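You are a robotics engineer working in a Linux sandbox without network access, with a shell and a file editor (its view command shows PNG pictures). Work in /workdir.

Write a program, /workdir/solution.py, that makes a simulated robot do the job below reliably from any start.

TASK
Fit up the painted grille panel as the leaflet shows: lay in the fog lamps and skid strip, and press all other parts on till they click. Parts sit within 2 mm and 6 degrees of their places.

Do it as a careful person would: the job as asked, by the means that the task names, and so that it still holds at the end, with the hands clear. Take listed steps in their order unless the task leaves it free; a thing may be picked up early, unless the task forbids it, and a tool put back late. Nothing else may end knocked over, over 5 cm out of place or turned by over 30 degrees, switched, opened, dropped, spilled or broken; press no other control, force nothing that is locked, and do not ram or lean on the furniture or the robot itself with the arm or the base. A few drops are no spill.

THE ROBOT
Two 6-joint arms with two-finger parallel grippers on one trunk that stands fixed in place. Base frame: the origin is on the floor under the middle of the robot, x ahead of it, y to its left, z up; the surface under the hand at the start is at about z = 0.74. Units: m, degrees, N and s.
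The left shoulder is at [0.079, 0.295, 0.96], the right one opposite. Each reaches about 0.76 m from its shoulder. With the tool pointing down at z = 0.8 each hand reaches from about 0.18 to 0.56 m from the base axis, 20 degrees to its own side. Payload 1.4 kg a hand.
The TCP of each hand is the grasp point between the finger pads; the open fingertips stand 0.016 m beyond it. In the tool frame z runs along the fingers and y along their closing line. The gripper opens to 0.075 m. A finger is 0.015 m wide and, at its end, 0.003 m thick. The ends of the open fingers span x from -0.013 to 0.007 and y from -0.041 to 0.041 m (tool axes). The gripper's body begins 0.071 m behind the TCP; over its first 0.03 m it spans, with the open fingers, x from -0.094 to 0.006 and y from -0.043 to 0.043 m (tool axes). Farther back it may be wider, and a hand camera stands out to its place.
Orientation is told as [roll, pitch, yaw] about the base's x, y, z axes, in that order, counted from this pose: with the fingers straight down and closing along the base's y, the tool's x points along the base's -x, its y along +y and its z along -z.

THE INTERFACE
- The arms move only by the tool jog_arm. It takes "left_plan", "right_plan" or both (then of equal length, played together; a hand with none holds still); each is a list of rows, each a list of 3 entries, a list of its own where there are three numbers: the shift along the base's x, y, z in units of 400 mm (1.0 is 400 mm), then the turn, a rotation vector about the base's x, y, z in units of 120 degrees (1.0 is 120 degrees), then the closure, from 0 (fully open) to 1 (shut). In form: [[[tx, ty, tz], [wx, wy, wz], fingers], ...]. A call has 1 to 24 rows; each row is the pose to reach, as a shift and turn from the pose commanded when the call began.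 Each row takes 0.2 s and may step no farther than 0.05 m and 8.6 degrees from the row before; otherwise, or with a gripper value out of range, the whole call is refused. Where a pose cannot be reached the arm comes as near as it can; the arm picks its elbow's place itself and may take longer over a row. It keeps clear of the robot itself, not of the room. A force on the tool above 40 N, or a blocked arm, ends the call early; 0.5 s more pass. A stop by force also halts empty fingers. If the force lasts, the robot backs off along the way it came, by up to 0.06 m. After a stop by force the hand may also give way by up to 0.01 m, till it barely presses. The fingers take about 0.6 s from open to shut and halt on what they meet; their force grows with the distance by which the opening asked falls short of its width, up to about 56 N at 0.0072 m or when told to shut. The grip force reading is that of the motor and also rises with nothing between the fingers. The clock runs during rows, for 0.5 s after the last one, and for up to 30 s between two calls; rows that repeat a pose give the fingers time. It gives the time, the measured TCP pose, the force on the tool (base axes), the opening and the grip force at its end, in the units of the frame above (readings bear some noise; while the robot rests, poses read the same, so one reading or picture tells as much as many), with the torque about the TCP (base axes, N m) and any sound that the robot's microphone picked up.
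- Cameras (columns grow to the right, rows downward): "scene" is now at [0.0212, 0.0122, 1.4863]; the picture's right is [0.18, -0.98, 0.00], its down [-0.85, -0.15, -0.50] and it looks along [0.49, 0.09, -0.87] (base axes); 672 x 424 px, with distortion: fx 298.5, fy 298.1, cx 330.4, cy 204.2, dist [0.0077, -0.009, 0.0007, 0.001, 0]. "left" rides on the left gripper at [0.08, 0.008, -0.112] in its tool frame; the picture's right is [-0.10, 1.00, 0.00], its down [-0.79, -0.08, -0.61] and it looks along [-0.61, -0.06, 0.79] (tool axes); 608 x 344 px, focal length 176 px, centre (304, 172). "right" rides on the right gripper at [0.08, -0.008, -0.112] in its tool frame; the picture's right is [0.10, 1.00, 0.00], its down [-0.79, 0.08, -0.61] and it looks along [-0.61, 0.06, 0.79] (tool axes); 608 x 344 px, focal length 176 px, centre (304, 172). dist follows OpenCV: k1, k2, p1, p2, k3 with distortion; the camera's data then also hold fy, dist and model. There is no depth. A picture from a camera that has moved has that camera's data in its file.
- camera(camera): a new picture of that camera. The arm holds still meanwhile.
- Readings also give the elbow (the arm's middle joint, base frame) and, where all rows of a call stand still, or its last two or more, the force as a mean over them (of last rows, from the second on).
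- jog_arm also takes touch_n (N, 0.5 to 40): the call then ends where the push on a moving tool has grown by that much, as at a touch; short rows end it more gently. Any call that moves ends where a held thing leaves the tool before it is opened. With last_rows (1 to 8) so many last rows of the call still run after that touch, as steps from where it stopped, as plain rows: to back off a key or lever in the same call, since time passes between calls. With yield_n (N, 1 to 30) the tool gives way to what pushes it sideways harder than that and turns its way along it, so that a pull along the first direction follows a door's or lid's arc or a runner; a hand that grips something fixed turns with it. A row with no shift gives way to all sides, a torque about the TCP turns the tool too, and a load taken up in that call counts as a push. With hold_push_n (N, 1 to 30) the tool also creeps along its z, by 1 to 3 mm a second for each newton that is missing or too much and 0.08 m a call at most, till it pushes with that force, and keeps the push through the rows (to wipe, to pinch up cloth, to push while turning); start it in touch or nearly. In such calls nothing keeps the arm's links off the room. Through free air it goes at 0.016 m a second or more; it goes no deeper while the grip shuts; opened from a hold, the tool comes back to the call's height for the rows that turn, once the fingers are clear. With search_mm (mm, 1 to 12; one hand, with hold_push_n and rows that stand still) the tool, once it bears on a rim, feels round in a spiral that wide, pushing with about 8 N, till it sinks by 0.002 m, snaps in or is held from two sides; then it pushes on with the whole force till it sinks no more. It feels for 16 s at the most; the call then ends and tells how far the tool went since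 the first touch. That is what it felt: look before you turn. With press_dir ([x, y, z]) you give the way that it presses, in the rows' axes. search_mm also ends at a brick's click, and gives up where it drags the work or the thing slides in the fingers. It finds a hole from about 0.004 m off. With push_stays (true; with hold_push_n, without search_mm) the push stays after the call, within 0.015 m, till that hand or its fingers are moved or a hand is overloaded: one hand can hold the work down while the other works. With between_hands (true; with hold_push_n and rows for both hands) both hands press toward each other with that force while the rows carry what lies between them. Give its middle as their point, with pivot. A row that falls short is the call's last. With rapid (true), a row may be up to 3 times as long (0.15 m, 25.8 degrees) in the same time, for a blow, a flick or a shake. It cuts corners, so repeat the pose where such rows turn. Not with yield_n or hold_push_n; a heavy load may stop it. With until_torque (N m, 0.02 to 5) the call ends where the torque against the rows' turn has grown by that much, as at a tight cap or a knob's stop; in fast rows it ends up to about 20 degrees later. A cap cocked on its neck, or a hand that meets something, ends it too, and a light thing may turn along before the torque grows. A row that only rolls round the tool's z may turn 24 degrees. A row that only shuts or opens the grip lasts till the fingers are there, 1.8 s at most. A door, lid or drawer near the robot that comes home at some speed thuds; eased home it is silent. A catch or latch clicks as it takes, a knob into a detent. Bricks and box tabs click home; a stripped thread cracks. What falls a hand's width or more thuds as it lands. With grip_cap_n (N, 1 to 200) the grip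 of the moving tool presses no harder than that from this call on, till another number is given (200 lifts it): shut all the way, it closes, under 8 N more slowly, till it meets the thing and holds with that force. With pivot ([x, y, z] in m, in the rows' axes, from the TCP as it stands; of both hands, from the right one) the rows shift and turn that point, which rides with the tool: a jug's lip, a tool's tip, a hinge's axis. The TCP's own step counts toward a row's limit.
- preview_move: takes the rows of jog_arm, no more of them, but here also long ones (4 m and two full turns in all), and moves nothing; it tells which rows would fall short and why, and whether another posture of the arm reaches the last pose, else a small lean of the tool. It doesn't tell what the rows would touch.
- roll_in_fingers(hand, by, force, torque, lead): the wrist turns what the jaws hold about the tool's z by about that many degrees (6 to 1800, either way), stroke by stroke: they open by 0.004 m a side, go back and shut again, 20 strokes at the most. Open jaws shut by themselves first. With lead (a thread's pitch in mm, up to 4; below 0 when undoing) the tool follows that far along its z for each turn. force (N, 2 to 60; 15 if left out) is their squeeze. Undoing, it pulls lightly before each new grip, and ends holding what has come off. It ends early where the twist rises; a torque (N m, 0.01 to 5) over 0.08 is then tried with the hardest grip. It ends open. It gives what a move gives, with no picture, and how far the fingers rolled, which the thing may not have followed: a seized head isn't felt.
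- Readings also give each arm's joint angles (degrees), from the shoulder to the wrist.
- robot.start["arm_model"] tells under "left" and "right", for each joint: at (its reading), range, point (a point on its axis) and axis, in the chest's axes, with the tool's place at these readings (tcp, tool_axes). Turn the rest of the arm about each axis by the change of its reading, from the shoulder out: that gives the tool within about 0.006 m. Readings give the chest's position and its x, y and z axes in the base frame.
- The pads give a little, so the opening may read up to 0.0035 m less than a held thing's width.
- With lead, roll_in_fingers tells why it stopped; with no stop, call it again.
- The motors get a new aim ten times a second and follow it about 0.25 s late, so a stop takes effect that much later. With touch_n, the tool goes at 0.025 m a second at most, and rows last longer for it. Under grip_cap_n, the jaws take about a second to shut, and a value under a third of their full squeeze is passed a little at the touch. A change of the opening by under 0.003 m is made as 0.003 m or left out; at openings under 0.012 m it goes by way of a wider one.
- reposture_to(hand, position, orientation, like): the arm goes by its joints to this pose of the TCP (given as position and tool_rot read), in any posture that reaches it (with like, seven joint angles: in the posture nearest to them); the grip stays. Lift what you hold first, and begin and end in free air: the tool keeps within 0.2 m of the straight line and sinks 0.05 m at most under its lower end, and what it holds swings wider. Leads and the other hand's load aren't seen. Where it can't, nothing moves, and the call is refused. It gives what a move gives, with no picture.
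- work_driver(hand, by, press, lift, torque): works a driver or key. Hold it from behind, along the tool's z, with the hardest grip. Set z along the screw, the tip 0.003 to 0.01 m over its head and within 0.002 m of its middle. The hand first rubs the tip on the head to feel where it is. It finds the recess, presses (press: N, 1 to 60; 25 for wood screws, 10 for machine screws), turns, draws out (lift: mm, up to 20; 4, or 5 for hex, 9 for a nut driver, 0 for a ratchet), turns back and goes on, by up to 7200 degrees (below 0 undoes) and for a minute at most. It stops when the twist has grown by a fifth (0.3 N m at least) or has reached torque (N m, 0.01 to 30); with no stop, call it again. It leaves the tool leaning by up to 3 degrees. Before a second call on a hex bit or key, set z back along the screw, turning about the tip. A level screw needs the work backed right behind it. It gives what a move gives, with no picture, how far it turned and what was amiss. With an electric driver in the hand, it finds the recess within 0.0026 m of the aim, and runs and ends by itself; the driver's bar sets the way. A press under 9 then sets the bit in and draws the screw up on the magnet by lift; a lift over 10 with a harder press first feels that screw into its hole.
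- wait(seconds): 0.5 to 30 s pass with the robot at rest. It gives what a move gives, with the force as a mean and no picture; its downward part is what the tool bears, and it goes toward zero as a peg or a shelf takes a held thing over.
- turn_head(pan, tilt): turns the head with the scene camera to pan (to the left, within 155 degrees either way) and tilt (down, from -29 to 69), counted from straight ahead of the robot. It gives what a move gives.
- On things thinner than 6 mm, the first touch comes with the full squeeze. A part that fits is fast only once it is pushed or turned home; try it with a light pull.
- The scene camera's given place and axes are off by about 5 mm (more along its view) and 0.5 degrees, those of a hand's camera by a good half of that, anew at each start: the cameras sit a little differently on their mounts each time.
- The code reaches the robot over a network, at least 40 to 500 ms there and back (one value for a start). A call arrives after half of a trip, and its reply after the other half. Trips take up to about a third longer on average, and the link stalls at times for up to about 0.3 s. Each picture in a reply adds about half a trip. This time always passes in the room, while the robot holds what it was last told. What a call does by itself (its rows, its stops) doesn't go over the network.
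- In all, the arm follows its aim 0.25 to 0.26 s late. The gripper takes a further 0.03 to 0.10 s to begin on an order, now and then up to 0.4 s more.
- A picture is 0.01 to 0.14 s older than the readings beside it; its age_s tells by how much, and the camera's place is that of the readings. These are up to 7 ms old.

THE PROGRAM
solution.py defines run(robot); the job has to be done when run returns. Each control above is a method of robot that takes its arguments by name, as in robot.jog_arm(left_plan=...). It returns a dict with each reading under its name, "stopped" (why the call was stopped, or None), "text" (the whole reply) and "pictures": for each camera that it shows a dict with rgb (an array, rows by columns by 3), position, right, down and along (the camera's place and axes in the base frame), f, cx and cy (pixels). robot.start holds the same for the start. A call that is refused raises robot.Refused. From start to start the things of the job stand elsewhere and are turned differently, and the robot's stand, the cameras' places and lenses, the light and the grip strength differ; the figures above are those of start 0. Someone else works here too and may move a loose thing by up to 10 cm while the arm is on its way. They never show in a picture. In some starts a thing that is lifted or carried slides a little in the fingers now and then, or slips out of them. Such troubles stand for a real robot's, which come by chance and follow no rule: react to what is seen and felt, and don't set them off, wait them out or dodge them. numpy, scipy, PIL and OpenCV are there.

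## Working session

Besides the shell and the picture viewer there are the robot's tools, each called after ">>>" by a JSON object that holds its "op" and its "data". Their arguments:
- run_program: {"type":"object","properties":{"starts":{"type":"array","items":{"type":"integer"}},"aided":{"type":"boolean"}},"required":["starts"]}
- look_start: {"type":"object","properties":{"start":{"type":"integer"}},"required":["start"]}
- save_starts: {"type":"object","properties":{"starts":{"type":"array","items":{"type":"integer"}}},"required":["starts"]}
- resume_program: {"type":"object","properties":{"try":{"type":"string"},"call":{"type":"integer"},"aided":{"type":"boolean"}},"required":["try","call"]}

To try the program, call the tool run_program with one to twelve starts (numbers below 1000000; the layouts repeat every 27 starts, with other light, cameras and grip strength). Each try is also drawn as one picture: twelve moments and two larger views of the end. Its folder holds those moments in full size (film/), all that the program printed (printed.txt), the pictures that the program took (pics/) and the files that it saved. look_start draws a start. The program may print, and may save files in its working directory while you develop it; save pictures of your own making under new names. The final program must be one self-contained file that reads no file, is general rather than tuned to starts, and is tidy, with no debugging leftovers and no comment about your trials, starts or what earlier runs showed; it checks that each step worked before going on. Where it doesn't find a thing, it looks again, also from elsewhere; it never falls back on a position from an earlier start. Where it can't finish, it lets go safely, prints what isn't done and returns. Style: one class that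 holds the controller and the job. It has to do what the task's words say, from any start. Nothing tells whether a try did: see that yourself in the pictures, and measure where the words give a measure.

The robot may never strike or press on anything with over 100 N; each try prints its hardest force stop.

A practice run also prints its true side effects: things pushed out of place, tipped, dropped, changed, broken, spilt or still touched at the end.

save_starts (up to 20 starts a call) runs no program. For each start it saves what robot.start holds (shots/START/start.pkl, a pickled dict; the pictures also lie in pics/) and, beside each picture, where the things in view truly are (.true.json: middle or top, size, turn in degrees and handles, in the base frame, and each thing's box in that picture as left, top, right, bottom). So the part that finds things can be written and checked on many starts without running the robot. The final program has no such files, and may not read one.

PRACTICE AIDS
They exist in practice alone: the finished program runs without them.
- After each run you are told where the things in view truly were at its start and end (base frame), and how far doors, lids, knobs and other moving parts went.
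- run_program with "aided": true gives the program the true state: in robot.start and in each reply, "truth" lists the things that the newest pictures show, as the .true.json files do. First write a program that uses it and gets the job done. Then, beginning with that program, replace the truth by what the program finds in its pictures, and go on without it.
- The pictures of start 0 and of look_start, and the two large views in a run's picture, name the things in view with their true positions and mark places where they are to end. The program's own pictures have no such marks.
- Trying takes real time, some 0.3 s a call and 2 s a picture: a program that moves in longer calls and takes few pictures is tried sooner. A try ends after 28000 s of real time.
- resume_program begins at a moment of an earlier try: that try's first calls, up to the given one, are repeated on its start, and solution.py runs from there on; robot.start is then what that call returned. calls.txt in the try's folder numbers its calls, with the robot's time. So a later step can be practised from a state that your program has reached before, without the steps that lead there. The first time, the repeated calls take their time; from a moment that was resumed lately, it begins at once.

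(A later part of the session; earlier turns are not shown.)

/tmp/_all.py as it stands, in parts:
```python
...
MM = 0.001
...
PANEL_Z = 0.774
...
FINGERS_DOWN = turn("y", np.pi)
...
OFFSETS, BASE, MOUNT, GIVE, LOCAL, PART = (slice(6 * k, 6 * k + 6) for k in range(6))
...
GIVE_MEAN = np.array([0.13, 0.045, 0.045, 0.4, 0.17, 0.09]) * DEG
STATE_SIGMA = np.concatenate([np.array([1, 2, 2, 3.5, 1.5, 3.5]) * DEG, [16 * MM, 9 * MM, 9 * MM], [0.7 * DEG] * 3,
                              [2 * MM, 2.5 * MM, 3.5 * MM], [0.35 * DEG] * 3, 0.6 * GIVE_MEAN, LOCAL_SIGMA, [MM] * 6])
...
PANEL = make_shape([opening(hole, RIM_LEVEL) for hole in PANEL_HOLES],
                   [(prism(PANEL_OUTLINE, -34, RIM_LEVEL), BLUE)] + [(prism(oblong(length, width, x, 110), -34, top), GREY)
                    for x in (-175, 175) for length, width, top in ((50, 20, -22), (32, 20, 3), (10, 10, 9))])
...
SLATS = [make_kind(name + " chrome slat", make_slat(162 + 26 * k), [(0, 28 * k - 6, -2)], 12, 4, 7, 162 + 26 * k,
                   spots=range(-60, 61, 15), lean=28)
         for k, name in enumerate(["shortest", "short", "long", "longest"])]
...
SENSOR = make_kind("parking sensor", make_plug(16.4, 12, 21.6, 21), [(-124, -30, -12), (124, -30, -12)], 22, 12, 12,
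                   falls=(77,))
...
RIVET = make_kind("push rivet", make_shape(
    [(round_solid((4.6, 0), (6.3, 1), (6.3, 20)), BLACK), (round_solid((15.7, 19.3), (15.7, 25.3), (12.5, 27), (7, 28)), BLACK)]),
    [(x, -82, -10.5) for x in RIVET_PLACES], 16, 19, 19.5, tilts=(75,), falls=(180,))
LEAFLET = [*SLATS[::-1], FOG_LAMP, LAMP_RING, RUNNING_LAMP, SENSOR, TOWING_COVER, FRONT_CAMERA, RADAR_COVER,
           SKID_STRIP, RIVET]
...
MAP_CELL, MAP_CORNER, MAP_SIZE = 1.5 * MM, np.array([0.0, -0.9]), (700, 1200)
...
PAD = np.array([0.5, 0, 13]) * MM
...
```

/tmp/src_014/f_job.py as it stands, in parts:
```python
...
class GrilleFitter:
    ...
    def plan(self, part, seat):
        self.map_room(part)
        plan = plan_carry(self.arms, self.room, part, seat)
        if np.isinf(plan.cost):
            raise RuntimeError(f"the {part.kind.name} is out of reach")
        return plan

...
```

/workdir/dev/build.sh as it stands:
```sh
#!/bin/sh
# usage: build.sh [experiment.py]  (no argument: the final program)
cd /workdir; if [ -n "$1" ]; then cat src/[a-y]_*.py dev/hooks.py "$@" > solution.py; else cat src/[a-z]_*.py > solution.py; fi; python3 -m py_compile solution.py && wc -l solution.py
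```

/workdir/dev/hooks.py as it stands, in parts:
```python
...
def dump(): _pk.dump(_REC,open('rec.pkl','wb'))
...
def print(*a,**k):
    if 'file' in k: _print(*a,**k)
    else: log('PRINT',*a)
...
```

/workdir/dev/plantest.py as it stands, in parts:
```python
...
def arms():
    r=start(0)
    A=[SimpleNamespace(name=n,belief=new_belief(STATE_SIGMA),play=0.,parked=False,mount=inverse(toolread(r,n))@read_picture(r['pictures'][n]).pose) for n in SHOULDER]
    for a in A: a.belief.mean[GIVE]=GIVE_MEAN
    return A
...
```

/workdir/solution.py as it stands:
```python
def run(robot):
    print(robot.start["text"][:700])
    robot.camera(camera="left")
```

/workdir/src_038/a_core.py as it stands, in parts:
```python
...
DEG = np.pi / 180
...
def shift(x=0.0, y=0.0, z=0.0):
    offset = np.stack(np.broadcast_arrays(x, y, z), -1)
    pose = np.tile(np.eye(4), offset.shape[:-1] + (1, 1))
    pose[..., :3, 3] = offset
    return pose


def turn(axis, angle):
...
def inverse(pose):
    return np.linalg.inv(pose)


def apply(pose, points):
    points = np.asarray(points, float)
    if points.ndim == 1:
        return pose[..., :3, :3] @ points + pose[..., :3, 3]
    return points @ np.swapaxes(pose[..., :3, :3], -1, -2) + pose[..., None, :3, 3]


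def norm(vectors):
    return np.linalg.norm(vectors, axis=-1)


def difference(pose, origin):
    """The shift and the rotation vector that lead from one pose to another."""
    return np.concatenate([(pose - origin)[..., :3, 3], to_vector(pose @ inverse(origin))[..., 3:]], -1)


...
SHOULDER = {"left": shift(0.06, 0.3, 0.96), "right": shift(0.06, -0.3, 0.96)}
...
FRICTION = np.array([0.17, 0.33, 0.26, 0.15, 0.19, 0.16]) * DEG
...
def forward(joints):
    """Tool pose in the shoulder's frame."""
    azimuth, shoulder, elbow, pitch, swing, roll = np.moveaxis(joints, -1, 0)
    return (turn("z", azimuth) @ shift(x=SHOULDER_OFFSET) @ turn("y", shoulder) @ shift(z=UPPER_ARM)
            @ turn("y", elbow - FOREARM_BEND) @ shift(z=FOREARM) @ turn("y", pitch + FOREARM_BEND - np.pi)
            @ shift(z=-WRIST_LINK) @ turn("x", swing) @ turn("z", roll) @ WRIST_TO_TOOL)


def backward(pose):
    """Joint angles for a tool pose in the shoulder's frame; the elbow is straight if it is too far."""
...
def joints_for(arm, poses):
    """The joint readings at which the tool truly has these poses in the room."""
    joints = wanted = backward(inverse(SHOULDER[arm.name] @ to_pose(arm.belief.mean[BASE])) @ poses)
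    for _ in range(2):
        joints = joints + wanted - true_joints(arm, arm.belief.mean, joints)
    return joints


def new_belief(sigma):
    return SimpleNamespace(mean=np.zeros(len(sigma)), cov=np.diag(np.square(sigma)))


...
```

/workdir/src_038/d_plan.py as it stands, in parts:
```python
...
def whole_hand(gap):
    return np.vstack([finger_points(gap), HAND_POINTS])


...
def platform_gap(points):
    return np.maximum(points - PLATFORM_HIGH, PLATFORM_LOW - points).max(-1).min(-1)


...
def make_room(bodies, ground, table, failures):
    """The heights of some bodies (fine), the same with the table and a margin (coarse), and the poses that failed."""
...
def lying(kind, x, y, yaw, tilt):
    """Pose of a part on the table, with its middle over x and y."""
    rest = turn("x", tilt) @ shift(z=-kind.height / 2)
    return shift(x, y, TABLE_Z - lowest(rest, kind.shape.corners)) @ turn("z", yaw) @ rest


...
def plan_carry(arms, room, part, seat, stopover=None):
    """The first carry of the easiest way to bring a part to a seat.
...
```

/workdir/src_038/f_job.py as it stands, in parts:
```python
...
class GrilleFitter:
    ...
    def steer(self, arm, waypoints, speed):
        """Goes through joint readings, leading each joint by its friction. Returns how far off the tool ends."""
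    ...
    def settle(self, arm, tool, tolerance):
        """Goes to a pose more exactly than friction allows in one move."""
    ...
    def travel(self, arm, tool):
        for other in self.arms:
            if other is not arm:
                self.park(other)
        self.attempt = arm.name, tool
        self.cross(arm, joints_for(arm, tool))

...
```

```bash
cd /workdir && cat > dev/pickset.py <<'E'
# final settle of each pick: iterations, what remains, force, and whether the grip took
import sys,glob,pickle,re,numpy as np
exec(open('/workdir/src/a_core.py').read())
np.set_printoptions(precision=1,suppress=True,linewidth=200)
rows=[]
for no in sys.argv[1:]:
  for d in sorted(glob.glob('/workdir/runs/%s_start*'%no)):
    try: R=pickle.load(open(d+'/rec.pkl','rb'))
    except Exception: continue
    L=[(int(l.split()[0]),l) for l in open(d+'/log.txt') if re.match(r'\s*\d+\s+\d',l)]
    S=[r for r in R if r['what']=='steer' and r['by'][-3:]==['pick','settle','go']]
    groups=[]
    for s in S:
        if groups and s['call']-groups[-1][-1]['call']<=1: groups[-1].append(s)
        else: groups.append([s])
    for g in groups:
        c=g[-1]['call']; plan=[l for n,l in L if n<c and 'PLAN' in l][-1]
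        after=[l for n,l in L if c<n<=c+5 and ('picked' in l or 'PRINT' in l)]
        ok=bool(after) and 'picked' in after[0]
        T=lambda q:SHOULDER[g[0]['arm']]@forward(q)
        goal=T(g[0]['w'][-1]); e=(T(g[-1]['q'])-goal)[:3,3]*1e3
        rows.append((d[14:],plan.split()[3],'STOP' in plan,len(g),e,goal[:3,:3].T@e,g[-1]['F'],ok,np.arcsin(goal[2,1])/DEG,np.arccos(-goal[2,2])/DEG))
for stop in (0,1):
    r=[x for x in rows if x[2]==stop]; print('stop',stop,len(r),'miss',sum(not x[7] for x in r),'iters',np.bincount([x[3] for x in r]),'miss by iters',np.bincount([x[3] for x in r if not x[7]]))
for x in rows:
    if x[3]==6 and x[2] or not x[7]: print(x[0],x[1],'STOP'*x[2],x[3],x[4],'tool',x[5],'Fz %.0f'%x[6][2],'slant %.0f lean %.0f'%(x[8],x[9]),'' if x[7] else 'MISS')
E
OMP_NUM_THREADS=1 timeout 500 python3 dev/pickset.py 035 036 037 | cut -c1-150
```

```text
stop 0 476 miss 3 iters [  0 117 142 109  43  25  40] miss by iters [0 0 0 0 0 2 1]
stop 1 137 miss 4 iters [ 0 30 32 23 13  5 34] miss by iters [0 1 0 0 0 0 3]
035_start1080 s1 STOP 6 [-1.8  0.3  1.1] tool [ 0.5 -1.7 -1.2] Fz 4 slant 5 lean 6 
035_start1083 sens STOP 6 [ 0.2 -0.5  0.9] tool [-0.6 -0.5 -0.7] Fz -1 slant 4 lean 45 
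035_start1083 fog STOP 6 [0.8 2.  5.2] tool [-4.2  2.1 -3.2] Fz 0 slant 1 lean 45 
035_start1089 radar STOP 6 [-0.5 -0.1 -2.1] tool [1.9 0.3 1. ] Fz -1 slant -7 lean 51 
035_start1091 rivet STOP 6 [-0.4  3.1  2.6] tool [-3.3  2.4 -0.1] Fz 2 slant -1 lean 52 
035_start1092 s1 STOP 6 [-0.8  1.3  0.4] tool [ 1.4 -0.6 -0.4] Fz 4 slant 1 lean 1 
035_start1092 s4 STOP 6 [4.  0.2 0.9] tool [ 0.4  3.9 -1.3] Fz 4 slant -6 lean 23 
035_start1092 s3 STOP 6 [4.1 0.2 2.1] tool [-1.   2.9 -3.5] Fz 8 slant -24 lean 31 
035_start1096 cam STOP 6 [ 1.2 -0.   1.3] tool [-0.7 -1.  -1.3] Fz 4 slant -1 lean 4 
035_start1096 rivet STOP 6 [-1.4  0.   1.2] tool [ 1.5 -0.9 -0.6] Fz 3 slant -13 lean 21 
035_start1096 rivet STOP 6 [-1.4  0.2  0.9] tool [ 0.5 -1.6 -0.2] Fz 6 slant -30 lean 30 
035_start1102 ring STOP 6 [-2.5 -0.1 -2.8] tool [ 3.7 -0.7 -0.2] Fz 1 slant 0 lean 52 
035_start1102 strip  5 [-0.5  1.3  0.8] tool [-0.1  1.2 -1.1] Fz -1 slant -2 lean 45 MISS
035_start1106 sens STOP 6 [ 0.2  3.9 -2. ] tool [1.2 4.1 1. ] Fz 1 slant -6 lean 42 
035_start1106 strip STOP 6 [1.5 0.6 1.1] tool [ 0.4  1.5 -1.2] Fz 6 slant 5 lean 23 
036_start1112 fog STOP 6 [-1.5  2.2 -1.7] tool [1.9 2.4 0.6] Fz 0 slant 0 lean 42 
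036_start1120 rivet STOP 6 [1.  0.4 0.2] tool [ 0.4  1.  -0.2] Fz -0 slant -2 lean 12 
036_start1121 rivet STOP 6 [-1.7 -1.   0.4] tool [-1.   1.6 -0.4] Fz 2 slant -2 lean 3 
036_start1124 cam STOP 6 [-1.9  0.7 -1.3] tool [2.3 0.8 0.2] Fz 0 slant 1 lean 31 
036_start1124 rivet STOP 1 [ 0.4 -0.7  0.9] tool [-1.  -0.5 -0.2] Fz 1 slant 12 lean 52 MISS
036_start1125 s4 STOP 6 [0.8 0.5 1.4] tool [ 0.8  0.6 -1.3] Fz 6 slant -8 lean 17 
036_start1125 s2 STOP 6 [1.9 0.  1.9] tool [-1.2 -1.2 -2.1] Fz 12 slant 19 lean 41 
036_start1128 sens  6 [1.2 1.2 2.3] tool [-1.8  1.5 -1.7] Fz 1 slant 1 lean 24 MISS
036_start1129 s4  5 [ 0.5 -1.6 -0.4] tool [ 1.6 -0.5 -0.2] Fz 0 slant -3 lean 24 MISS
036_start1129 cam STOP 6 [-1.   0.2 -1.3] tool [ 0.3 -1.   1.2] Fz 0 slant 4 lean 5 
036_start1129 rivet STOP 6 [-0.6 -2.4  0.9] tool [ 1.2 -2.2 -1. ] Fz 2 slant -4 lean 8 
036_start1130 cam STOP 6 [2.9 0.  6.4] tool [-6.5  0.8 -2.5] Fz 1 slant 1 lean 46 MISS
036_start1130 cam STOP 6 [-2.7 -1.9 -4.5] tool [ 5.  -2.2  1. ] Fz 2 slant 5 lean 46 
036_start1130 run STOP 6 [0.5 1.6 3. ] tool [-1.7  1.7 -2.5] Fz -1 slant 3 lean 23 
036_start1131 sens STOP 6 [2.7 0.2 2.9] tool [-3.9 -0.2 -0.3] Fz 0 slant -1 lean 42 MISS
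036_start1131 sens STOP 6 [ 0.3 -0.3 -0.4] tool [ 0.1 -0.3  0.5] Fz 0 slant -1 lean 45 
037_start341 rivet STOP 6 [1.6 1.2 2.7] tool [-2.7  2.  -0.5] Fz 2 slant 11 lean 51 
037_start395 rivet STOP 6 [-0.9  0.3  2.2] tool [-0.9  0.7 -2.1] Fz 3 slant 16 lean 48 MISS
037_start422 rivet STOP 6 [ 0.7 -0.4  1.8] tool [-1.9  0.2 -0.6] Fz 1 slant 13 lean 50 
037_start476 rivet STOP 6 [ 1.3 -0.5  2.2] tool [-2.6  0.3 -0.3] Fz 3 slant 11 lean 51 
037_start503 rivet STOP 6 [-2.8 -0.2  1.7] tool [ 0.3 -0.6 -3.3] Fz 2 slant 11 lean 50 
037_start530 rivet STOP 6 [ 1.1 -0.7  2.3] tool [-2.5  0.  -0.6] Fz 2 slant 11 lean 50 
037_start557 rivet STOP 6 [1.  2.4 2.4] tool [-1.4  3.1 -0.8] Fz 4 slant 16 lean 49 
```

```bash
cd /workdir && cat > dev/setseq.py <<'E'
import sys,glob,pickle,re,numpy as np
exec(open('/workdir/src/a_core.py').read())
np.set_printoptions(precision=1,suppress=True,linewidth=250)
rows=[]
for no in sys.argv[1:]:
  for d in sorted(glob.glob('/workdir/runs/%s_start*'%no)):
    try: R=pickle.load(open(d+'/rec.pkl','rb'))
    except Exception: continue
    S=[r for r in R if r['what']=='steer' and r['by'][-3:]==['pick','settle','go']]
    groups=[]
    for s in S:
        if groups and s['call']-groups[-1][-1]['call']<=1: groups[-1].append(s)
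        else: groups.append([s])
    for g in groups:
        T=lambda q:SHOULDER[g[0]['arm']]@forward(q)
        goal=T(g[0]['w'][-1]); E=np.array([(T(q)-goal)[:3,3]*1e3 for q in [g[0]['q0']]+[s['q'] for s in g]])
        rows.append((d[14:],g,E))
six=[r for r in rows if len(r[1])==6]
print(len(rows),len(six),'final>2:',sum(norm(r[2][-1])>2 for r in six),'final>3:',sum(norm(r[2][-1])>3 for r in six))
for d,g,E in six:
    if norm(E[-1])>2.8: print(d,g[0]['call'],'elbow %.0f'%(g[0]['q'][2]/DEG),norm(E),'z',E[:,2])
for d,g,E in [r for r in six if norm(r[2][-1])>5.3][:3]:
    print(d)
    for s in g: print('  want',((s['w'][-1]-s['q0'])/DEG).round(2)*10,'got',((s['q']-s['q0'])/DEG).round(2)*10,'lead',(s['c']-s['q'])/FRICTION)
E
OMP_NUM_THREADS=1 timeout 500 python3 dev/setseq.py 035 036 | cut -c1-170; grep -n "FRICTION =\|STIFFNESS =" src/a_core.py
```

```text
605 67 final>2: 35 final>3: 20
035_start1083 350 elbow 32 [17.   3.6  8.2  4.7 11.3  7.5  5.7] z [-16.8  -3.3   7.5  -3.   10.5  -5.7   5.2]
035_start1091 57 elbow 26 [5.  2.7 2.5 3.2 3.  3.9 4.1] z [0.4 2.5 2.2 2.4 1.9 2.1 2.6]
035_start1091 372 elbow 47 [5.3 6.6 4.7 4.  3.4 5.5 3.4] z [-4.9  5.4 -4.2  3.5 -2.5  4.9 -3.1]
035_start1092 125 elbow 131 [3.5 4.3 4.2 4.2 4.2 4.1 4.1] z [0.5 1.1 1.  1.  1.  0.9 0.9]
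035_start1092 193 elbow 118 [5.1 4.8 5.1 5.1 4.7 4.7 4.6] z [2.6 2.5 2.5 2.4 2.3 2.3 2.1]
035_start1099 487 elbow 51 [14.6  4.8  8.2  3.7  1.2  1.7  3.3] z [-14.3  -4.2   6.9  -3.3  -0.6   1.7   3. ]
035_start1102 88 elbow 25 [4.7 3.1 3.4 3.5 9.5 3.4 3.7] z [ 3.2  3.  -2.8 -2.6  9.  -2.9 -2.8]
035_start1102 791 elbow 64 [14.5  3.9  2.1  5.2  1.9  3.   2.8] z [-14.4  -3.8  -1.9   4.7   1.4   2.3   1.6]
035_start1102 1165 elbow 38 [4.8 3.9 3.2 2.  6.7 1.9 3.8] z [-4.7 -3.4 -2.7  1.8  6.   0.   2.9]
035_start1104 1114 elbow 59 [1.9 1.9 2.7 2.9 3.8 3.1 2.8] z [-1.8 -0.5 -1.  -1.1  2.9  1.9 -1. ]
035_start1105 690 elbow 58 [6.1 3.  3.7 2.3 2.4 2.4 5.9] z [-6.  -2.4  2.6 -0.3 -1.9 -1.4  4.6]
035_start1106 60 elbow 26 [5.4 2.6 3.2 2.5 3.  3.3 4.4] z [-4.8  0.7 -0.4 -0.7 -1.1 -1.4 -2. ]
035_start1106 352 elbow 65 [5.4 4.6 8.5 2.2 2.2 4.1 5.3] z [-5.4 -3.1  6.9  2.2  2.2 -3.8  4.7]
035_start1106 810 elbow 98 [2.9 2.6 1.7 3.1 2.8 1.1 2.9] z [-2.4 -1.4  1.2  1.3 -0.9 -0.1 -1.6]
036_start1112 424 elbow 40 [16.   5.4  4.2  3.4  2.8  3.1  3.1] z [-15.7   4.7  -3.4   2.9  -2.   -1.8  -1.7]
036_start1124 284 elbow 66 [5.  3.7 1.6 5.2 3.1 1.5 3.8] z [-4.7 -3.6  0.6  3.8 -0.1 -0.3  2.3]
036_start1128 365 elbow 61 [5.2 2.4 6.2 3.  2.6 2.6 4.4] z [-5.2 -1.1  4.6 -2.5 -1.1 -1.1  3.5]
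036_start1128 501 elbow 54 [15.2  3.2  1.7  3.   4.7  2.1  2.9] z [-15.2  -1.9   1.4  -2.5   3.9  -1.6   2.3]
036_start1128 617 elbow 47 [11.7  4.2  2.6  4.8  3.3  2.6  3.1] z [-10.7  -3.9   1.7   4.3   2.8  -2.1  -1.7]
036_start1129 481 elbow 77 [4.3 3.5 2.2 2.6 1.9 1.7 2.9] z [-4.3 -2.2  1.6  2.3  1.7  0.7 -1.5]
036_start1129 919 elbow 26 [5.2 3.9 3.3 3.1 2.8 3.4 5.6] z [-4.8 -2.8  3.2  2.9  2.7 -2.6 -4.2]
036_start1130 56 elbow 38 [4.  2.1 2.4 5.3 9.8 7.5 7. ] z [ 2.9  1.6 -2.4 -4.8  9.2 -6.2  6.4]
036_start1130 80 elbow 40 [ 4.1  3.7  5.  10.8  5.4  7.6  5.6] z [ 2.7  3.  -4.7 10.  -4.4  7.2 -4.5]
036_start1130 449 elbow 53 [7.3 1.6 1.6 3.  7.2 2.6 3.5] z [-6.6 -1.6 -1.5 -1.8  5.8 -1.2  3. ]
036_start1131 55 elbow 48 [5.9 4.1 4.4 4.7 4.6 4.  4. ] z [5.9 2.6 2.6 2.9 2.9 2.7 2.9]
035_start1083
  want [  1.2   4.5 -51.2  52.1  -0.5   1.1] got [  0.9   4.6 -45.7  49.7   0.8  -0.1] lead [ 0.6  1.  -3.1  2.6 -1.7  1.7]
  want [  1.    4.1 -18.7  12.4  -1.2   1.1] got [  0.8   8.8 -38.7  22.9  -0.9  -0.2] lead [ 0.9 -0.4  6.7 -6.  -1.1  1.8]
  want [  1.1 -16.9  50.5 -28.1  -0.3   1.2] got [  0.9  -9.   35.6 -14.6   1.1   0.9] lead [  1.1  -3.4   6.7 -10.   -1.7   1.2]
  want [ 0.5  0.3 -5.3 -1.  -1.2  0.4] got [  0.1   2.1 -27.2  11.1   0.5  -0.1] lead [ 1.2 -1.2  7.5 -9.  -1.9  1.3]
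  want [  0.3 -14.7  53.8 -30.6  -1.7   0.5] got [ -0.1  -9.4  48.3 -24.9  -0.5   0.1] lead [ 1.3 -2.6  3.1 -4.8 -1.6  1.2]
  want [  0.5   6.3 -23.8  12.4  -1.2   0.2] got [ -0.    4.3 -28.1  13.8  -0.2  -0.2] lead [ 1.3  1.6  0.6  0.  -1.6  1.3]
035_start1105
  want [ 1.  -6.7 -0.9  8.6  1.   0.2] got [ 1.9 -1.5 -4.9 13.9 -0.8 -0.5] lead [ 0.3 -2.6  1.6 -2.5  2.   0.4]
  want [-0.8 -3.5 -3.   0.   1.8  0.8] got [-1.3 -1.4 -9.9  3.4  1.9  2. ] lead [ 0.1 -1.6  1.9 -3.2  1.  -0.1]
  want [ -0.3  -5.4  17.1 -10.2  -0.1  -1.6] got [-2.3 -1.1  9.1 -6.7  0.5 -0.7] lead [ 1.  -2.3  4.1 -3.3  0.5 -1.2]
  want [ 1.5 -6.  11.1 -4.7 -0.7 -1.8] got [ 2.3 -1.3  6.5 -2.1 -0.1 -0.2] lead [ 0.6 -2.4  2.7 -2.7 -0.4 -2. ]
  want [ 0.3 -3.7 -0.3  1.2 -0.6 -0.6] got [ 0.2  0.5 -2.   3.4 -0.7 -0.1] lead [ 0.8 -2.3  1.3 -1.3 -0.5 -1.3]
  want [ 0.5 -1.9 -4.8  2.   0.1 -0.6] got [  0.3  -1.  -13.    4.5   0.2   0.4] lead [ 0.9 -1.3  2.2 -1.2 -0.5 -1.7]
035_start1106
  want [ 0.1 -7.5  2.2  3.3 -2.4 -1.4] got [ 0.2 -3.7  1.8  8.9 -0.7 -0.2] lead [ 0.9 -2.1  1.2 -2.9 -1.9 -1.8]
  want [ -0.5  -0.5 -10.6   2.1  -1.7  -0.8] got [ -0.4  -1.9 -20.2   9.2  -0.   -1.9] lead [ 0.2 -0.6  2.7 -4.2 -1.9 -0.3]
  want [ -0.5  -2.9  23.8 -17.   -1.6   1.4] got [-0.6 -1.5 14.2 -6.7 -0.5  0.2] lead [-0.1 -1.4  4.7 -7.9 -1.6  1.2]
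  want [  0.1  -0.4  10.5 -12.2  -1.    0.9] got [-0.2 -1.2  2.4 -2.2 -0.1  0.3] lead [ 0.1 -0.8  4.1 -7.7 -1.5  1.4]
  want [  0.5   2.    8.8 -11.9  -0.9   0.4] got [  0.8   2.9   8.9 -10.8   0.1   0.1] lead [ 0.2  0.3  1.  -1.7 -1.5  1.2]
  want [-0.4 -1.  -5.7  4.6 -1.   0.5] got [ -0.3  -2.1 -16.4  14.5  -0.3  -0.5] lead [-0.1 -0.1  3.2 -5.7 -1.3  1.6]
76:FRICTION = np.array([0.17, 0.33, 0.26, 0.15, 0.19, 0.16]) * DEG
77:STIFFNESS = np.array([80, 80, 80, 10, 10, 10])
```

```bash
cd /workdir && cat > dev/settle.py <<'E'
CAP=1500
def body(j):
    rng=np.random.default_rng(int(j.arms[0].reading[0,3]*1e4)); out=[]
    def err(arm,tool): return difference(j.tool(arm),tool)[:3]
    def A(arm,tool):
        lead=np.zeros(3)
        while 1:
            e=j.go(arm,shift(*lead)@tool)+lead; lead-=0.6*np.clip(e,-4*MM,4*MM); yield
    def B(arm,tool):
        lead=np.zeros(3); last=err(arm,tool)
        while 1:
            e=j.go(arm,shift(*lead)@tool)+lead
            lead=lead-0.6*np.clip(e,-4*MM,4*MM) if e@last>0 else lead/2+0.2*e
            last=e; yield
    def C(gain,first):
        def f(arm,tool):
            for _ in range(first): j.go(arm,tool); yield
            while 1: j.jog(arm,[shift(*-gain*err(arm,tool))@arm.command]*3,0.2); yield
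        return f
    def D(arm,tool):
        j.go(arm,tool); yield
        while 1:
            d=joints_for(arm,tool)-arm.joints
            c=backward(inverse(SHOULDER[arm.name])@arm.command)+0.7*d+0.4*FRICTION*np.tanh(d/(0.15*DEG))
            j.jog(arm,[SHOULDER[arm.name]@forward(c)]*3,0.2); yield
    P=dict(A=A,B=B,C1=C(1.1,1),C7=C(0.7,1),D=D)
    for arm in j.arms:
        side=np.sign(SHOULDER[arm.name][1,3])
        for k in range(4): j.travel(arm,shift(0.3+0.08*(k%2),side*(0.2+0.08*k),0.98+0.03*(k//2))@FINGERS_DOWN)
        for r,lean in ((0.35,5),(0.5,25),(0.58,35),(0.63,42),(0.67,48),(0.69,51)):
            T=shift(*SHOULDER[arm.name][:2,3],0.76)@turn('z',rng.uniform(-.3,.3))@shift(r)@turn('y',-lean*DEG)@turn('z',rng.uniform(-.5,.5))@FINGERS_DOWN
            q=joints_for(arm,T); q[1]-=np.arcsin(0.2/np.hypot(r,.2))+np.arcsin(0.12/r)
            j.steer(arm,np.linspace(arm.joints,q,8),0.2); base=j.tool(arm)
            for name,pol in P.items():
                tool=shift(*rng.normal(0,4*MM,3))@base
                j.go(arm,shift(z=0.02)@tool,shift(*rng.normal(0,2*MM,2),rng.choice([-4,-12,8])*MM)@tool)
                E=[]
                for _ in pol(arm,tool):
                    E.append(err(arm,tool)/MM)
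                    if len(E)==9 or norm(E[-1])<1.2: break
                out.append((name,r,q[2]/DEG,np.array(E)))
        j.steer(arm,np.linspace(arm.joints,joints_for(arm,shift(0.35,side*0.3,1.0)@FINGERS_DOWN),10),0.2)
    _pk.dump(out,open('settle.pkl','wb'))
E
dev/build.sh dev/settle.py
```

```text
1894 solution.py
```

>>> {"op": "run_program", "data": {"starts": [1083,1102,1105,1128,1130,1131], "aided": true}}

```text
start 1083: the program ran to its end; ended at 508 s after 311 calls; force stops 0; side effects: none; picture: runs/041_start1083/film.png
truly, at the start (base frame, m): fog lamp middle [0.713, 0.08, 0.758], turned 59.0 degrees; fog lamp middle [0.733, 0.304, 0.758], turned -52.0 degrees; skid strip middle [0.567, -0.449, 0.746], turned -3.0 degrees; longest chrome slat middle [0.342, 0.219, 0.747], turned -92.0 degrees; long chrome slat middle [0.379, -0.045, 0.747], turned -85.0 degrees; short chrome slat middle [0.35, -0.065, 0.747], turned 95.0 degrees; shortest chrome slat middle [0.403, 0.069, 0.747], turned -82.0 degrees; lamp ring middle [0.425, 0.304, 0.749], turned -135.0 degrees; lamp ring middle [0.523, 0.406, 0.749], turned -151.0 degrees; running lamp middle [0.654, 0.291, 0.749], turned 88.0 degrees; running lamp middle [0.314, 0.426, 0.749], turned 15.0 degrees; parking sensor middle [0.697, 0.001, 0.75], turned -162.0 degrees; parking sensor middle [0.687, -0.207, 0.75], turned -154.0 degrees; radar cover middle [0.478, -0.246, 0.748], turned 174.0 degrees; front camera middle [0.329, -0.393, 0.751], turned -53.0 degrees; towing eye cover middle [0.358, -0.465, 0.748], turned 3.0 degrees
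truly, at the end (base frame, m): fog lamp middle [0.713, 0.08, 0.758], turned 59.0 degrees; fog lamp middle [0.733, 0.304, 0.758], turned -52.0 degrees; skid strip middle [0.567, -0.449, 0.746], turned -3.0 degrees; longest chrome slat middle [0.342, 0.219, 0.747], turned -92.0 degrees; long chrome slat middle [0.379, -0.045, 0.747], turned -85.0 degrees; short chrome slat middle [0.35, -0.065, 0.747], turned 95.0 degrees; shortest chrome slat middle [0.403, 0.069, 0.747], turned -82.0 degrees; lamp ring middle [0.425, 0.304, 0.749], turned -135.0 degrees; lamp ring middle [0.523, 0.406, 0.749], turned -151.0 degrees; running lamp middle [0.654, 0.291, 0.749], turned 88.0 degrees; running lamp middle [0.314, 0.426, 0.749], turned 15.0 degrees; parking sensor middle [0.697, 0.001, 0.75], turned -162.0 degrees; parking sensor middle [0.687, -0.207, 0.75], turned -154.0 degrees; radar cover middle [0.478, -0.246, 0.748], turned 174.0 degrees; front camera middle [0.329, -0.393, 0.751], turned -53.0 degrees; towing eye cover middle [0.358, -0.465, 0.748], turned 3.0 degrees

start 1102: the program ran to its end; ended at 562 s after 350 calls; force stops 0; side effects: none; picture: runs/041_start1102/film.png
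truly, at the start (base frame, m): fog lamp middle [0.619, 0.261, 0.758], turned -122.0 degrees; fog lamp middle [0.735, 0.225, 0.758], turned 125.0 degrees; skid strip middle [0.672, -0.553, 0.746], turned -8.0 degrees; longest chrome slat middle [0.368, 0.023, 0.747], turned -92.0 degrees; long chrome slat middle [0.462, -0.066, 0.747], turned 93.0 degrees; short chrome slat middle [0.379, -0.233, 0.747], turned -88.0 degrees; shortest chrome slat middle [0.419, -0.092, 0.747], turned 97.0 degrees; lamp ring middle [0.759, 0.114, 0.749], turned -134.0 degrees; lamp ring middle [0.704, 0.359, 0.749], turned -141.0 degrees; running lamp middle [0.465, 0.258, 0.749], turned -176.0 degrees; running lamp middle [0.414, 0.191, 0.749], turned -113.0 degrees; parking sensor middle [0.615, -0.425, 0.75], turned -18.0 degrees; parking sensor middle [0.418, -0.258, 0.75], turned -92.0 degrees; radar cover middle [0.384, -0.527, 0.748], turned 94.0 degrees; front camera middle [0.539, -0.424, 0.751], turned 180.0 degrees; towing eye cover middle [0.34, -0.282, 0.748], turned 103.0 degrees
truly, at the end (base frame, m): fog lamp middle [0.619, 0.261, 0.758], turned -122.0 degrees; fog lamp middle [0.735, 0.225, 0.758], turned 125.0 degrees; skid strip middle [0.672, -0.553, 0.746], turned -8.0 degrees; longest chrome slat middle [0.368, 0.023, 0.747], turned -92.0 degrees; long chrome slat middle [0.462, -0.066, 0.747], turned 93.0 degrees; short chrome slat middle [0.379, -0.233, 0.747], turned -88.0 degrees; shortest chrome slat middle [0.419, -0.092, 0.747], turned 97.0 degrees; lamp ring middle [0.759, 0.114, 0.749], turned -134.0 degrees; lamp ring middle [0.704, 0.359, 0.749], turned -141.0 degrees; running lamp middle [0.465, 0.258, 0.749], turned -176.0 degrees; running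 lamp middle [0.414, 0.191, 0.749], turned -113.0 degrees; parking sensor middle [0.615, -0.425, 0.75], turned -18.0 degrees; parking sensor middle [0.418, -0.258, 0.75], turned -92.0 degrees; radar cover middle [0.384, -0.527, 0.748], turned 94.0 degrees; front camera middle [0.539, -0.424, 0.751], turned 180.0 degrees; towing eye cover middle [0.34, -0.282, 0.748], turned 103.0 degrees
69, in f
    while 1: j.jog(arm,[shift(*-gain*err(arm,tool))@arm.command]*3,0.2); yield
             ~~~~~^^^^^^^^^^^^^^^^^^^^^^^^^^^^^^^^^^^^^^^^^^^^^^^^^^^^^
  File "solution.py", line 1837, in jg
    def jg(arm,*a): _jog(arm,*a); S.F.append(round(float(norm(arm.force))))
                    ~~~~^^^^^^^^
  File "solution.py", line 1141, in jog
    raise RuntimeError(f"the {arm.name} arm was held up ({reply['stopped'] or 'out of reach'})")
RuntimeError: the right arm was held up (out of reach)

start 1105: the program ran to its end; ended at 581 s after 351 calls; force stops 0; side effects: none; picture: runs/041_start1105/film.png
truly, at the start (base frame, m): fog lamp middle [0.32, 0.249, 0.758], turned -104.0 degrees; fog lamp middle [0.64, 0.049, 0.758], turned 2.0 degrees; skid strip middle [0.407, -0.623, 0.746], turned 156.0 degrees; longest chrome slat middle [0.262, -0.012, 0.747], turned -92.0 degrees; long chrome slat middle [0.304, -0.274, 0.747], turned 90.0 degrees; short chrome slat middle [0.266, -0.262, 0.747], turned -89.0 degrees; shortest chrome slat middle [0.349, -0.007, 0.747], turned -89.0 degrees; lamp ring middle [0.425, 0.166, 0.749], turned 22.0 degrees; lamp ring middle [0.285, 0.163, 0.749], turned 124.0 degrees; running lamp middle [0.451, 0.241, 0.749], turned -174.0 degrees; running lamp middle [0.358, 0.33, 0.749], turned -154.0 degrees; parking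 sensor middle [0.21, -0.352, 0.75], turned 68.0 degrees; parking sensor middle [0.644, -0.299, 0.75], turned 166.0 degrees; radar cover middle [0.65, -0.118, 0.748], turned 140.0 degrees; front camera middle [0.595, -0.459, 0.751], turned -15.0 degrees; towing eye cover middle [0.642, -0.411, 0.748], turned -93.0 degrees
truly, at the end (base frame, m): fog lamp middle [0.32, 0.249, 0.758], turned -104.0 degrees; fog lamp middle [0.64, 0.049, 0.758], turned 2.0 degrees; skid strip middle [0.407, -0.623, 0.746], turned 156.0 degrees; longest chrome slat middle [0.262, -0.012, 0.747], turned -92.0 degrees; long chrome slat middle [0.304, -0.274, 0.747], turned 90.0 degrees; short chrome slat middle [0.266, -0.262, 0.747], turned -89.0 degrees; shortest chrome slat middle [0.349, -0.007, 0.747], turned -89.0 degrees; lamp ring middle [0.425, 0.166, 0.749], turned 22.0 degrees; lamp ring middle [0.285, 0.163, 0.749], turned 124.0 degrees; running lamp middle [0.451, 0.241, 0.749], turned -174.0 degrees; running lamp middle [0.358, 0.33, 0.749], turned -154.0 degrees; parking sensor middle [0.21, -0.352, 0.75], turned 68.0 degrees; parking sensor middle [0.644, -0.299, 0.75], turned 166.0 degrees; radar cover middle [0.65, -0.118, 0.748], turned 140.0 degrees; front camera middle [0.595, -0.459, 0.751], turned -15.0 degrees; towing eye cover middle [0.642, -0.411, 0.748], turned -93.0 degrees

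start 1128: the program ran to its end; ended at 509 s after 310 calls; force stops 0; side effects: none; picture: runs/041_start1128/film.png
truly, at the start (base frame, m): fog lamp middle [0.523, 0.491, 0.758], turned -163.0 degrees; fog lamp middle [0.586, 0.306, 0.758], turned 121.0 degrees; skid strip middle [0.503, -0.423, 0.746], turned -170.0 degrees; longest chrome slat middle [0.265, 0.175, 0.747], turned -82.0 degrees; long chrome slat middle [0.36, -0.095, 0.747], turned -90.0 degrees; short chrome slat middle [0.231, 0.102, 0.747], turned -88.0 degrees; shortest chrome slat middle [0.326, 0.114, 0.747], turned -84.0 degrees; lamp ring middle [0.607, 0.404, 0.749], turned -91.0 degrees; lamp ring middle [0.364, 0.496, 0.749], turned 35.0 degrees; running lamp middle [0.264, 0.343, 0.749], turned -143.0 degrees; running lamp middle [0.423, 0.397, 0.749], turned -95.0 degrees; parking sensor middle [0.596, 0.145, 0.75], turned 77.0 degrees; parking sensor middle [0.689, -0.169, 0.75], turned 36.0 degrees; radar cover middle [0.311, -0.207, 0.748], turned 77.0 degrees; front camera middle [0.633, -0.008, 0.751], turned -158.0 degrees; towing eye cover middle [0.612, -0.065, 0.748], turned 42.0 degrees
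truly, at the end (base frame, m): fog lamp middle [0.523, 0.491, 0.758], turned -163.0 degrees; fog lamp middle [0.586, 0.306, 0.758], turned 121.0 degrees; skid strip middle [0.503, -0.423, 0.746], turned -170.0 degrees; longest chrome slat middle [0.265, 0.175, 0.747], turned -82.0 degrees; long chrome slat middle [0.36, -0.095, 0.747], turned -90.0 degrees; short chrome slat middle [0.231, 0.102, 0.747], turned -88.0 degrees; shortest chrome slat middle [0.326, 0.114, 0.747], turned -84.0 degrees; lamp ring middle [0.607, 0.404, 0.749], turned -91.0 degrees; lamp ring middle [0.364, 0.496, 0.749], turned 35.0 degrees; running lamp middle [0.264, 0.343, 0.749], turned -143.0 degrees; running lamp middle [0.423, 0.397, 0.749], turned -95.0 degrees; parking sensor middle [0.596, 0.145, 0.75], turned 77.0 degrees; parking sensor middle [0.689, -0.169, 0.75], turned 36.0 degrees; radar cover middle [0.311, -0.207, 0.748], turned 77.0 degrees; front camera middle [0.633, -0.008, 0.751], turned -158.0 degrees; towing eye cover middle [0.612, -0.065, 0.748], turned 42.0 degrees

start 1130: the program ran to its end; ended at 501 s after 324 calls; force stops 0; side effects: none; picture: runs/041_start1130/film.png
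truly, at the start (base frame, m): fog lamp middle [0.662, 0.241, 0.758], turned 6.0 degrees; fog lamp middle [0.649, 0.079, 0.758], turned -46.0 degrees; skid strip middle [0.546, -0.439, 0.746], turned 0.0 degrees; longest chrome slat middle [0.271, 0.142, 0.747], turned -95.0 degrees; long chrome slat middle [0.506, -0.222, 0.747], turned 176.0 degrees; short chrome slat middle [0.284, -0.102, 0.747], turned -93.0 degrees; shortest chrome slat middle [0.336, 0.182, 0.747], turned 65.0 degrees; lamp ring middle [0.548, 0.33, 0.749], turned -98.0 degrees; lamp ring middle [0.531, 0.479, 0.749], turned 153.0 degrees; running lamp middle [0.607, 0.419, 0.749], turned 101.0 degrees; running lamp middle [0.359, 0.362, 0.749], turned -48.0 degrees; parking sensor middle [0.367, -0.108, 0.75], turned -148.0 degrees; parking sensor middle [0.647, -0.168, 0.75], turned 12.0 degrees; radar cover middle [0.592, -0.289, 0.748], turned 37.0 degrees; towing eye cover middle [0.347, -0.171, 0.748], turned 36.0 degrees; push rivet middle [0.251, -0.111, 0.746], turned 173.0 degrees
truly, at the end (base frame, m): fog lamp middle [0.662, 0.241, 0.758], turned 6.0 degrees; fog lamp middle [0.649, 0.079, 0.758], turned -46.0 degrees; skid strip middle [0.546, -0.439, 0.746], turned 0.0 degrees; longest chrome slat middle [0.271, 0.142, 0.747], turned -95.0 degrees; long chrome slat middle [0.506, -0.222, 0.747], turned 176.0 degrees; short chrome slat middle [0.284, -0.102, 0.747], turned -93.0 degrees; shortest chrome slat middle [0.336, 0.182, 0.747], turned 65.0 degrees; lamp ring middle [0.548, 0.33, 0.749], turned -98.0 degrees; lamp ring middle [0.531, 0.479, 0.749], turned 153.0 degrees; running lamp middle [0.607, 0.419, 0.749], turned 101.0 degrees; running lamp middle [0.359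, 0.362, 0.749], turned -48.0 degrees; parking sensor middle [0.367, -0.108, 0.75], turned -148.0 degrees; parking sensor middle [0.647, -0.168, 0.75], turned 12.0 degrees; radar cover middle [0.592, -0.289, 0.748], turned 37.0 degrees; front camera middle [0.712, -0.169, 0.751], turned 67.0 degrees; towing eye cover middle [0.347, -0.171, 0.748], turned 36.0 degrees

start 1131: the program ran to its end; ended at 517 s after 352 calls; force stops 0; side effects: none; picture: runs/041_start1131/film.png
truly, at the start (base frame, m): fog lamp middle [0.454, 0.4, 0.758], turned 30.0 degrees; fog lamp middle [0.335, 0.614, 0.758], turned -147.0 degrees; skid strip middle [0.486, -0.322, 0.746], turned -86.0 degrees; longest chrome slat middle [0.263, 0.254, 0.747], turned -91.0 degrees; long chrome slat middle [0.384, 0.057, 0.747], turned -92.0 degrees; short chrome slat middle [0.324, 0.001, 0.747], turned -90.0 degrees; shortest chrome slat middle [0.363, 0.262, 0.747], turned -74.0 degrees; lamp ring middle [0.305, 0.52, 0.749], turned -142.0 degrees; lamp ring middle [0.689, 0.35, 0.749], turned 8.0 degrees; running lamp middle [0.311, 0.427, 0.749], turned -51.0 degrees; running lamp middle [0.62, 0.539, 0.749], turned -123.0 degrees; parking sensor middle [0.633, 0.049, 0.75], turned -141.0 degrees; parking sensor middle [0.744, -0.225, 0.75], turned -9.0 degrees; radar cover middle [0.283, -0.09, 0.748], turned 79.0 degrees; front camera middle [0.535, -0.204, 0.751], turned -46.0 degrees; towing eye cover middle [0.654, -0.154, 0.748], turned -86.0 degrees
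truly, at the end (base frame, m): fog lamp middle [0.454, 0.4, 0.758], turned 30.0 degrees; fog lamp middle [0.335, 0.614, 0.758], turned -147.0 degrees; skid strip middle [0.486, -0.322, 0.746], turned -86.0 degrees; longest chrome slat middle [0.263, 0.254, 0.747], turned -91.0 degrees; long chrome slat middle [0.384, 0.057, 0.747], turned -92.0 degrees; short chrome slat middle [0.324, 0.001, 0.747], turned -90.0 degrees; shortest chrome slat middle [0.363, 0.262, 0.747], turned -74.0 degrees; lamp ring middle [0.305, 0.52, 0.749], turned -142.0 degrees; lamp ring middle [0.689, 0.35, 0.749], turned 8.0 degrees; running lamp middle [0.311, 0.427, 0.749], turned -51.0 degrees; running lamp middle [0.62, 0.539, 0.749], turned -123.0 degrees; parking sensor middle [0.633, 0.049, 0.75], turned -141.0 degrees; parking sensor middle [0.744, -0.225, 0.75], turned -9.0 degrees; radar cover middle [0.283, -0.09, 0.748], turned 79.0 degrees; front camera middle [0.535, -0.204, 0.751], turned -46.0 degrees; towing eye cover middle [0.654, -0.154, 0.748], turned -86.0 degrees
69, in f
    while 1: j.jog(arm,[shift(*-gain*err(arm,tool))@arm.command]*3,0.2); yield
             ~~~~~^^^^^^^^^^^^^^^^^^^^^^^^^^^^^^^^^^^^^^^^^^^^^^^^^^^^^
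  File "solution.py", line 1837, in jg
    def jg(arm,*a): _jog(arm,*a); S.F.append(round(float(norm(arm.force))))
                    ~~~~^^^^^^^^
  File "solution.py", line 1141, in jog
    raise RuntimeError(f"the {arm.name} arm was held up ({reply['stopped'] or 'out of reach'})")
RuntimeError: the right arm was held up (out of reach)
```

```bash
cd /workdir && cat > dev/setstat.py <<'E'
import sys,glob,pickle,numpy as np
np.set_printoptions(precision=1,suppress=True,linewidth=200)
O=[o for f in sorted(glob.glob('runs/%s_start*/settle.pkl'%sys.argv[1])) for o in pickle.load(open(f,'rb'))]
print(sorted({(o[1],round(o[2],-1)) for o in O}))
for far in (0,1):
  for n in dict.fromkeys(o[0] for o in O):
    N=[np.linalg.norm(o[3],axis=1) for o in O if o[0]==n and (o[1]>.6)==far]
    at=lambda k:np.array([x[min(k,len(x))-1] for x in N])
    print(far,n,len(N),'iters %.1f'%np.mean([len(x) for x in N]),'rms',np.array([np.sqrt(np.mean(at(k)**2)) for k in range(1,10)]),'max6 %.1f max9 %.1f'%(at(6).max(),at(9).max()))
E
python3 dev/setstat.py 041
```

```text
[(0.35, np.float64(110.0)), (0.5, np.float64(80.0)), (0.5, np.float64(90.0)), (0.58, np.float64(70.0)), (0.63, np.float64(60.0)), (0.67, np.float64(40.0)), (0.69, np.float64(30.0))]
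0 A 24 iters 3.2 rms [2.4 1.6 1.3 1.1 0.9 1.2 1.  0.9 0.9] max6 4.3 max9 1.2
0 B 24 iters 2.8 rms [2.6 1.9 1.4 0.9 0.8 0.8 0.8 0.8 0.8] max6 1.2 max9 1.2
0 C1 24 iters 2.0 rms [1.8 1.6 1.  0.9 0.9 0.9 0.9 0.9 0.9] max6 1.2 max9 1.2
0 C7 24 iters 3.4 rms [2.3 1.5 1.2 1.1 1.  1.  0.9 0.9 0.9] max6 1.9 max9 1.4
0 D 24 iters 3.1 rms [2.5 1.7 1.4 1.4 1.3 1.1 0.9 0.9 0.9] max6 1.8 max9 1.2
1 A 24 iters 4.1 rms [3.7 2.6 2.3 2.5 1.8 2.3 1.9 1.2 1.1] max6 7.9 max9 3.2
1 B 24 iters 5.2 rms [3.6 2.6 2.3 2.3 2.8 1.8 1.9 1.4 1.7] max6 4.3 max9 6.1
1 C1 24 iters 5.7 rms [3.5 4.2 5.6 5.2 5.  5.9 7.4 7.6 7.2] max6 21.2 max9 29.7
1 C7 24 iters 5.0 rms [4.4 3.4 3.5 3.1 1.9 2.6 2.1 2.2 2.3] max6 6.8 max9 6.9
1 D 24 iters 5.0 rms [3.5 2.9 2.4 2.9 2.3 2.3 1.2 1.4 1.2] max6 8.4 max9 3.1
```

```bash
cd /workdir && cat src/[a-e]_*.py > /tmp/lib.py && cat > /tmp/t.py <<'E'
exec(open('/tmp/lib.py').read())
np.set_printoptions(precision=1,suppress=True,linewidth=200)
for p,r in (([0.1823,0.1228,0.7608],[-30.5,0.3,-83.6]),([0.1755,0.1202,0.7526],[-31.8,-0.4,-83.5])):
    T=shift(*p); T[:3,:3]=Rotation.from_euler('xyz',r,degrees=True).as_matrix(); T=T@FINGERS_DOWN
    print(platform_gap(apply(T,whole_hand(0.029)))/MM, apply(T,PAD)/MM)
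E
python3 /tmp/t.py; grep -h "robot's body" runs/03[3-7]*/log.txt | cut -c1-330 | head -5; ls dev
```

```text
5.451859248388424 [175.7 122.6 749.6]
1.8573749942704665 [168.6 119.8 741.5]
alltruth.py
base0.py
bias.py
bodyfit.py
build.sh
cal.pkl
cal0.pkl
cal1.pkl
cal7.pkl
calcam.py
calib.py
calib2.py
calib3.py
camtilt.py
camtilt2.py
contact.py
core.py
crop.py
depths.py
detall.py
dettest.py
diperr.py
dipq.py
dips.py
e1.py
e2.py
e21.py
e22.py
e25.py
e3.py
e4.py
e5.py
e6.py
e7.py
e8.py
e9.py
early.py
ed.py
ends.py
fallen.py
fallen2.py
far.py
far2.py
farlist.py
felt.py
fitfing.py
fitparts.py
fitshape.py
fitviews.py
fl.sh
fp.py
fric.py
full.py
gripstat.py
hasfallen.py
hooks.py
hovertest.py
kin.py
kinlib.py
lastat.py
layouts.pkl
lib.py
lifted.py
ln.sh
meas.pkl
mkresume.py
mont.py
moves.py
near.py
notice.py
oldcal.py
panel0.py
panels.pkl
phead.py
pickset.py
pics.py
pinned.py
plantest.py
presses.py
presstest.py
prevfit.py
prevfit2.py
rd.sh
res.py
rs.sh
seated.py
seefit.py
seepanel.py
setseq.py
setstat.py
settle.py
shovetest.py
sl.sh
slatgap.py
slatreg.py
slatz.py
slides.py
slips.py
stack.py
state.py
steers.py
stops.py
stripdips.py
sunk.py
swept.py
t_grip.py
t_home.py
t_radar.py
t_shove.py
topple.py
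tr.py
trials.py
vis0.py
why.py
```

```bash
cd /workdir && cat > dev/t_edge.py <<'E'
import os
os.system('cat /workdir/src/[a-e]_*.py > /tmp/lib.py')
exec(open('/tmp/lib.py').read())
np.set_printoptions(precision=1,suppress=True,linewidth=200)
arms=[SimpleNamespace(name=n,belief=new_belief(STATE_SIGMA),joints=np.zeros(6),play=0.,gap=.03,parked=False,held=None) for n in SHOULDER]
for a in arms: a.belief.mean[GIVE]=GIVE_MEAN
panel=shift(.42,.1,PANEL_Z)@turn('z',-88*DEG)
for kind,x,y,yaw in ((SLATS[0],.166,.156,-86),(SLATS[0],.175,.156,-86),(SLATS[2],.181,.012,101),(SLATS[0],.19,.1,-90),(SLATS[0],.205,.218,-85),(SLATS[2],.21,-.119,-88),(SLATS[0],.216,.063,103),(LEAFLET[9],.2,-.141,110),(LEAFLET[4],.205,.388,0),(SENSOR,.21,-.352,0),(RIVET,.2,-.2,40),(RIVET,.19,-.3,100)):
    room=make_room([(PANEL,panel)],np.zeros(MAP_SIZE,np.float32),np.ones(MAP_SIZE,bool),[])
    part=SimpleNamespace(kind=kind,tilt=kind.tilts[0],fallen=False,pose=lying(kind,x,y,yaw*DEG,kind.tilts[0]))
    p=plan_carry(arms,room,part,panel@kind.seats[0]); T=part.pose@p.approach; R=SHOULDER[p.arm.name]@forward(joints_for(p.arm,T))
    print(kind.name[:12],x,'cost %.0f'%p.cost,'STOP' if p.seat is None else 'seat','lean %.0f slant %.0f'%(np.arccos(-T[2,2])/DEG,np.arcsin(T[2,1])/DEG),'w %.0f'%(p.width/MM),'gap',np.array([platform_gap(apply(P,whole_hand(p.width+s*MM))) for P in (T,R) for s in (8,16)])/MM)
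E
OMP_NUM_THREADS=1 timeout 500 python3 dev/t_edge.py
```

```text
shortest chr 0.166 cost 257 STOP lean 29 slant -28 w 12 gap [ 2.  -1.3  2.3 -0.9]
shortest chr 0.175 cost 206 STOP lean 22 slant -21 w 12 gap [ 2.  -0.7  2.4 -0.3]
long chrome  0.181 cost 162 STOP lean 22 slant -8 w 11 gap [7.2 5.7 8.2 6.8]
shortest chr 0.19 cost 173 STOP lean 22 slant 14 w 11 gap [1.7 0.1 2.5 0.9]
shortest chr 0.205 cost 130 STOP lean 14 slant -8 w 11 gap [14.1 12.9 14.7 13.5]
long chrome  0.21 cost 55 seat lean 28 slant 0 w 12 gap [0.9 0.9 2.1 2.1]
shortest chr 0.216 cost 27 seat lean 28 slant 0 w 12 gap [15.9 14.3 16.5 15. ]
front camera 0.2 cost 161 STOP lean 18 slant -0 w 26 gap [15.  15.  16.8 16.8]
fog lamp 0.205 cost 8 seat lean 28 slant 0 w 48 gap [29.3 28.2 29.5 28.4]
parking sens 0.21 cost 40 STOP lean 24 slant 0 w 22 gap [28.7 27.2 29.3 27.7]
push rivet 0.2 cost 29 seat lean 35 slant -0 w 16 gap [22.7 22.7 23.1 23.1]
push rivet 0.19 cost 29 seat lean 35 slant -0 w 16 gap [22.7 22.7 23.  23. ]
```

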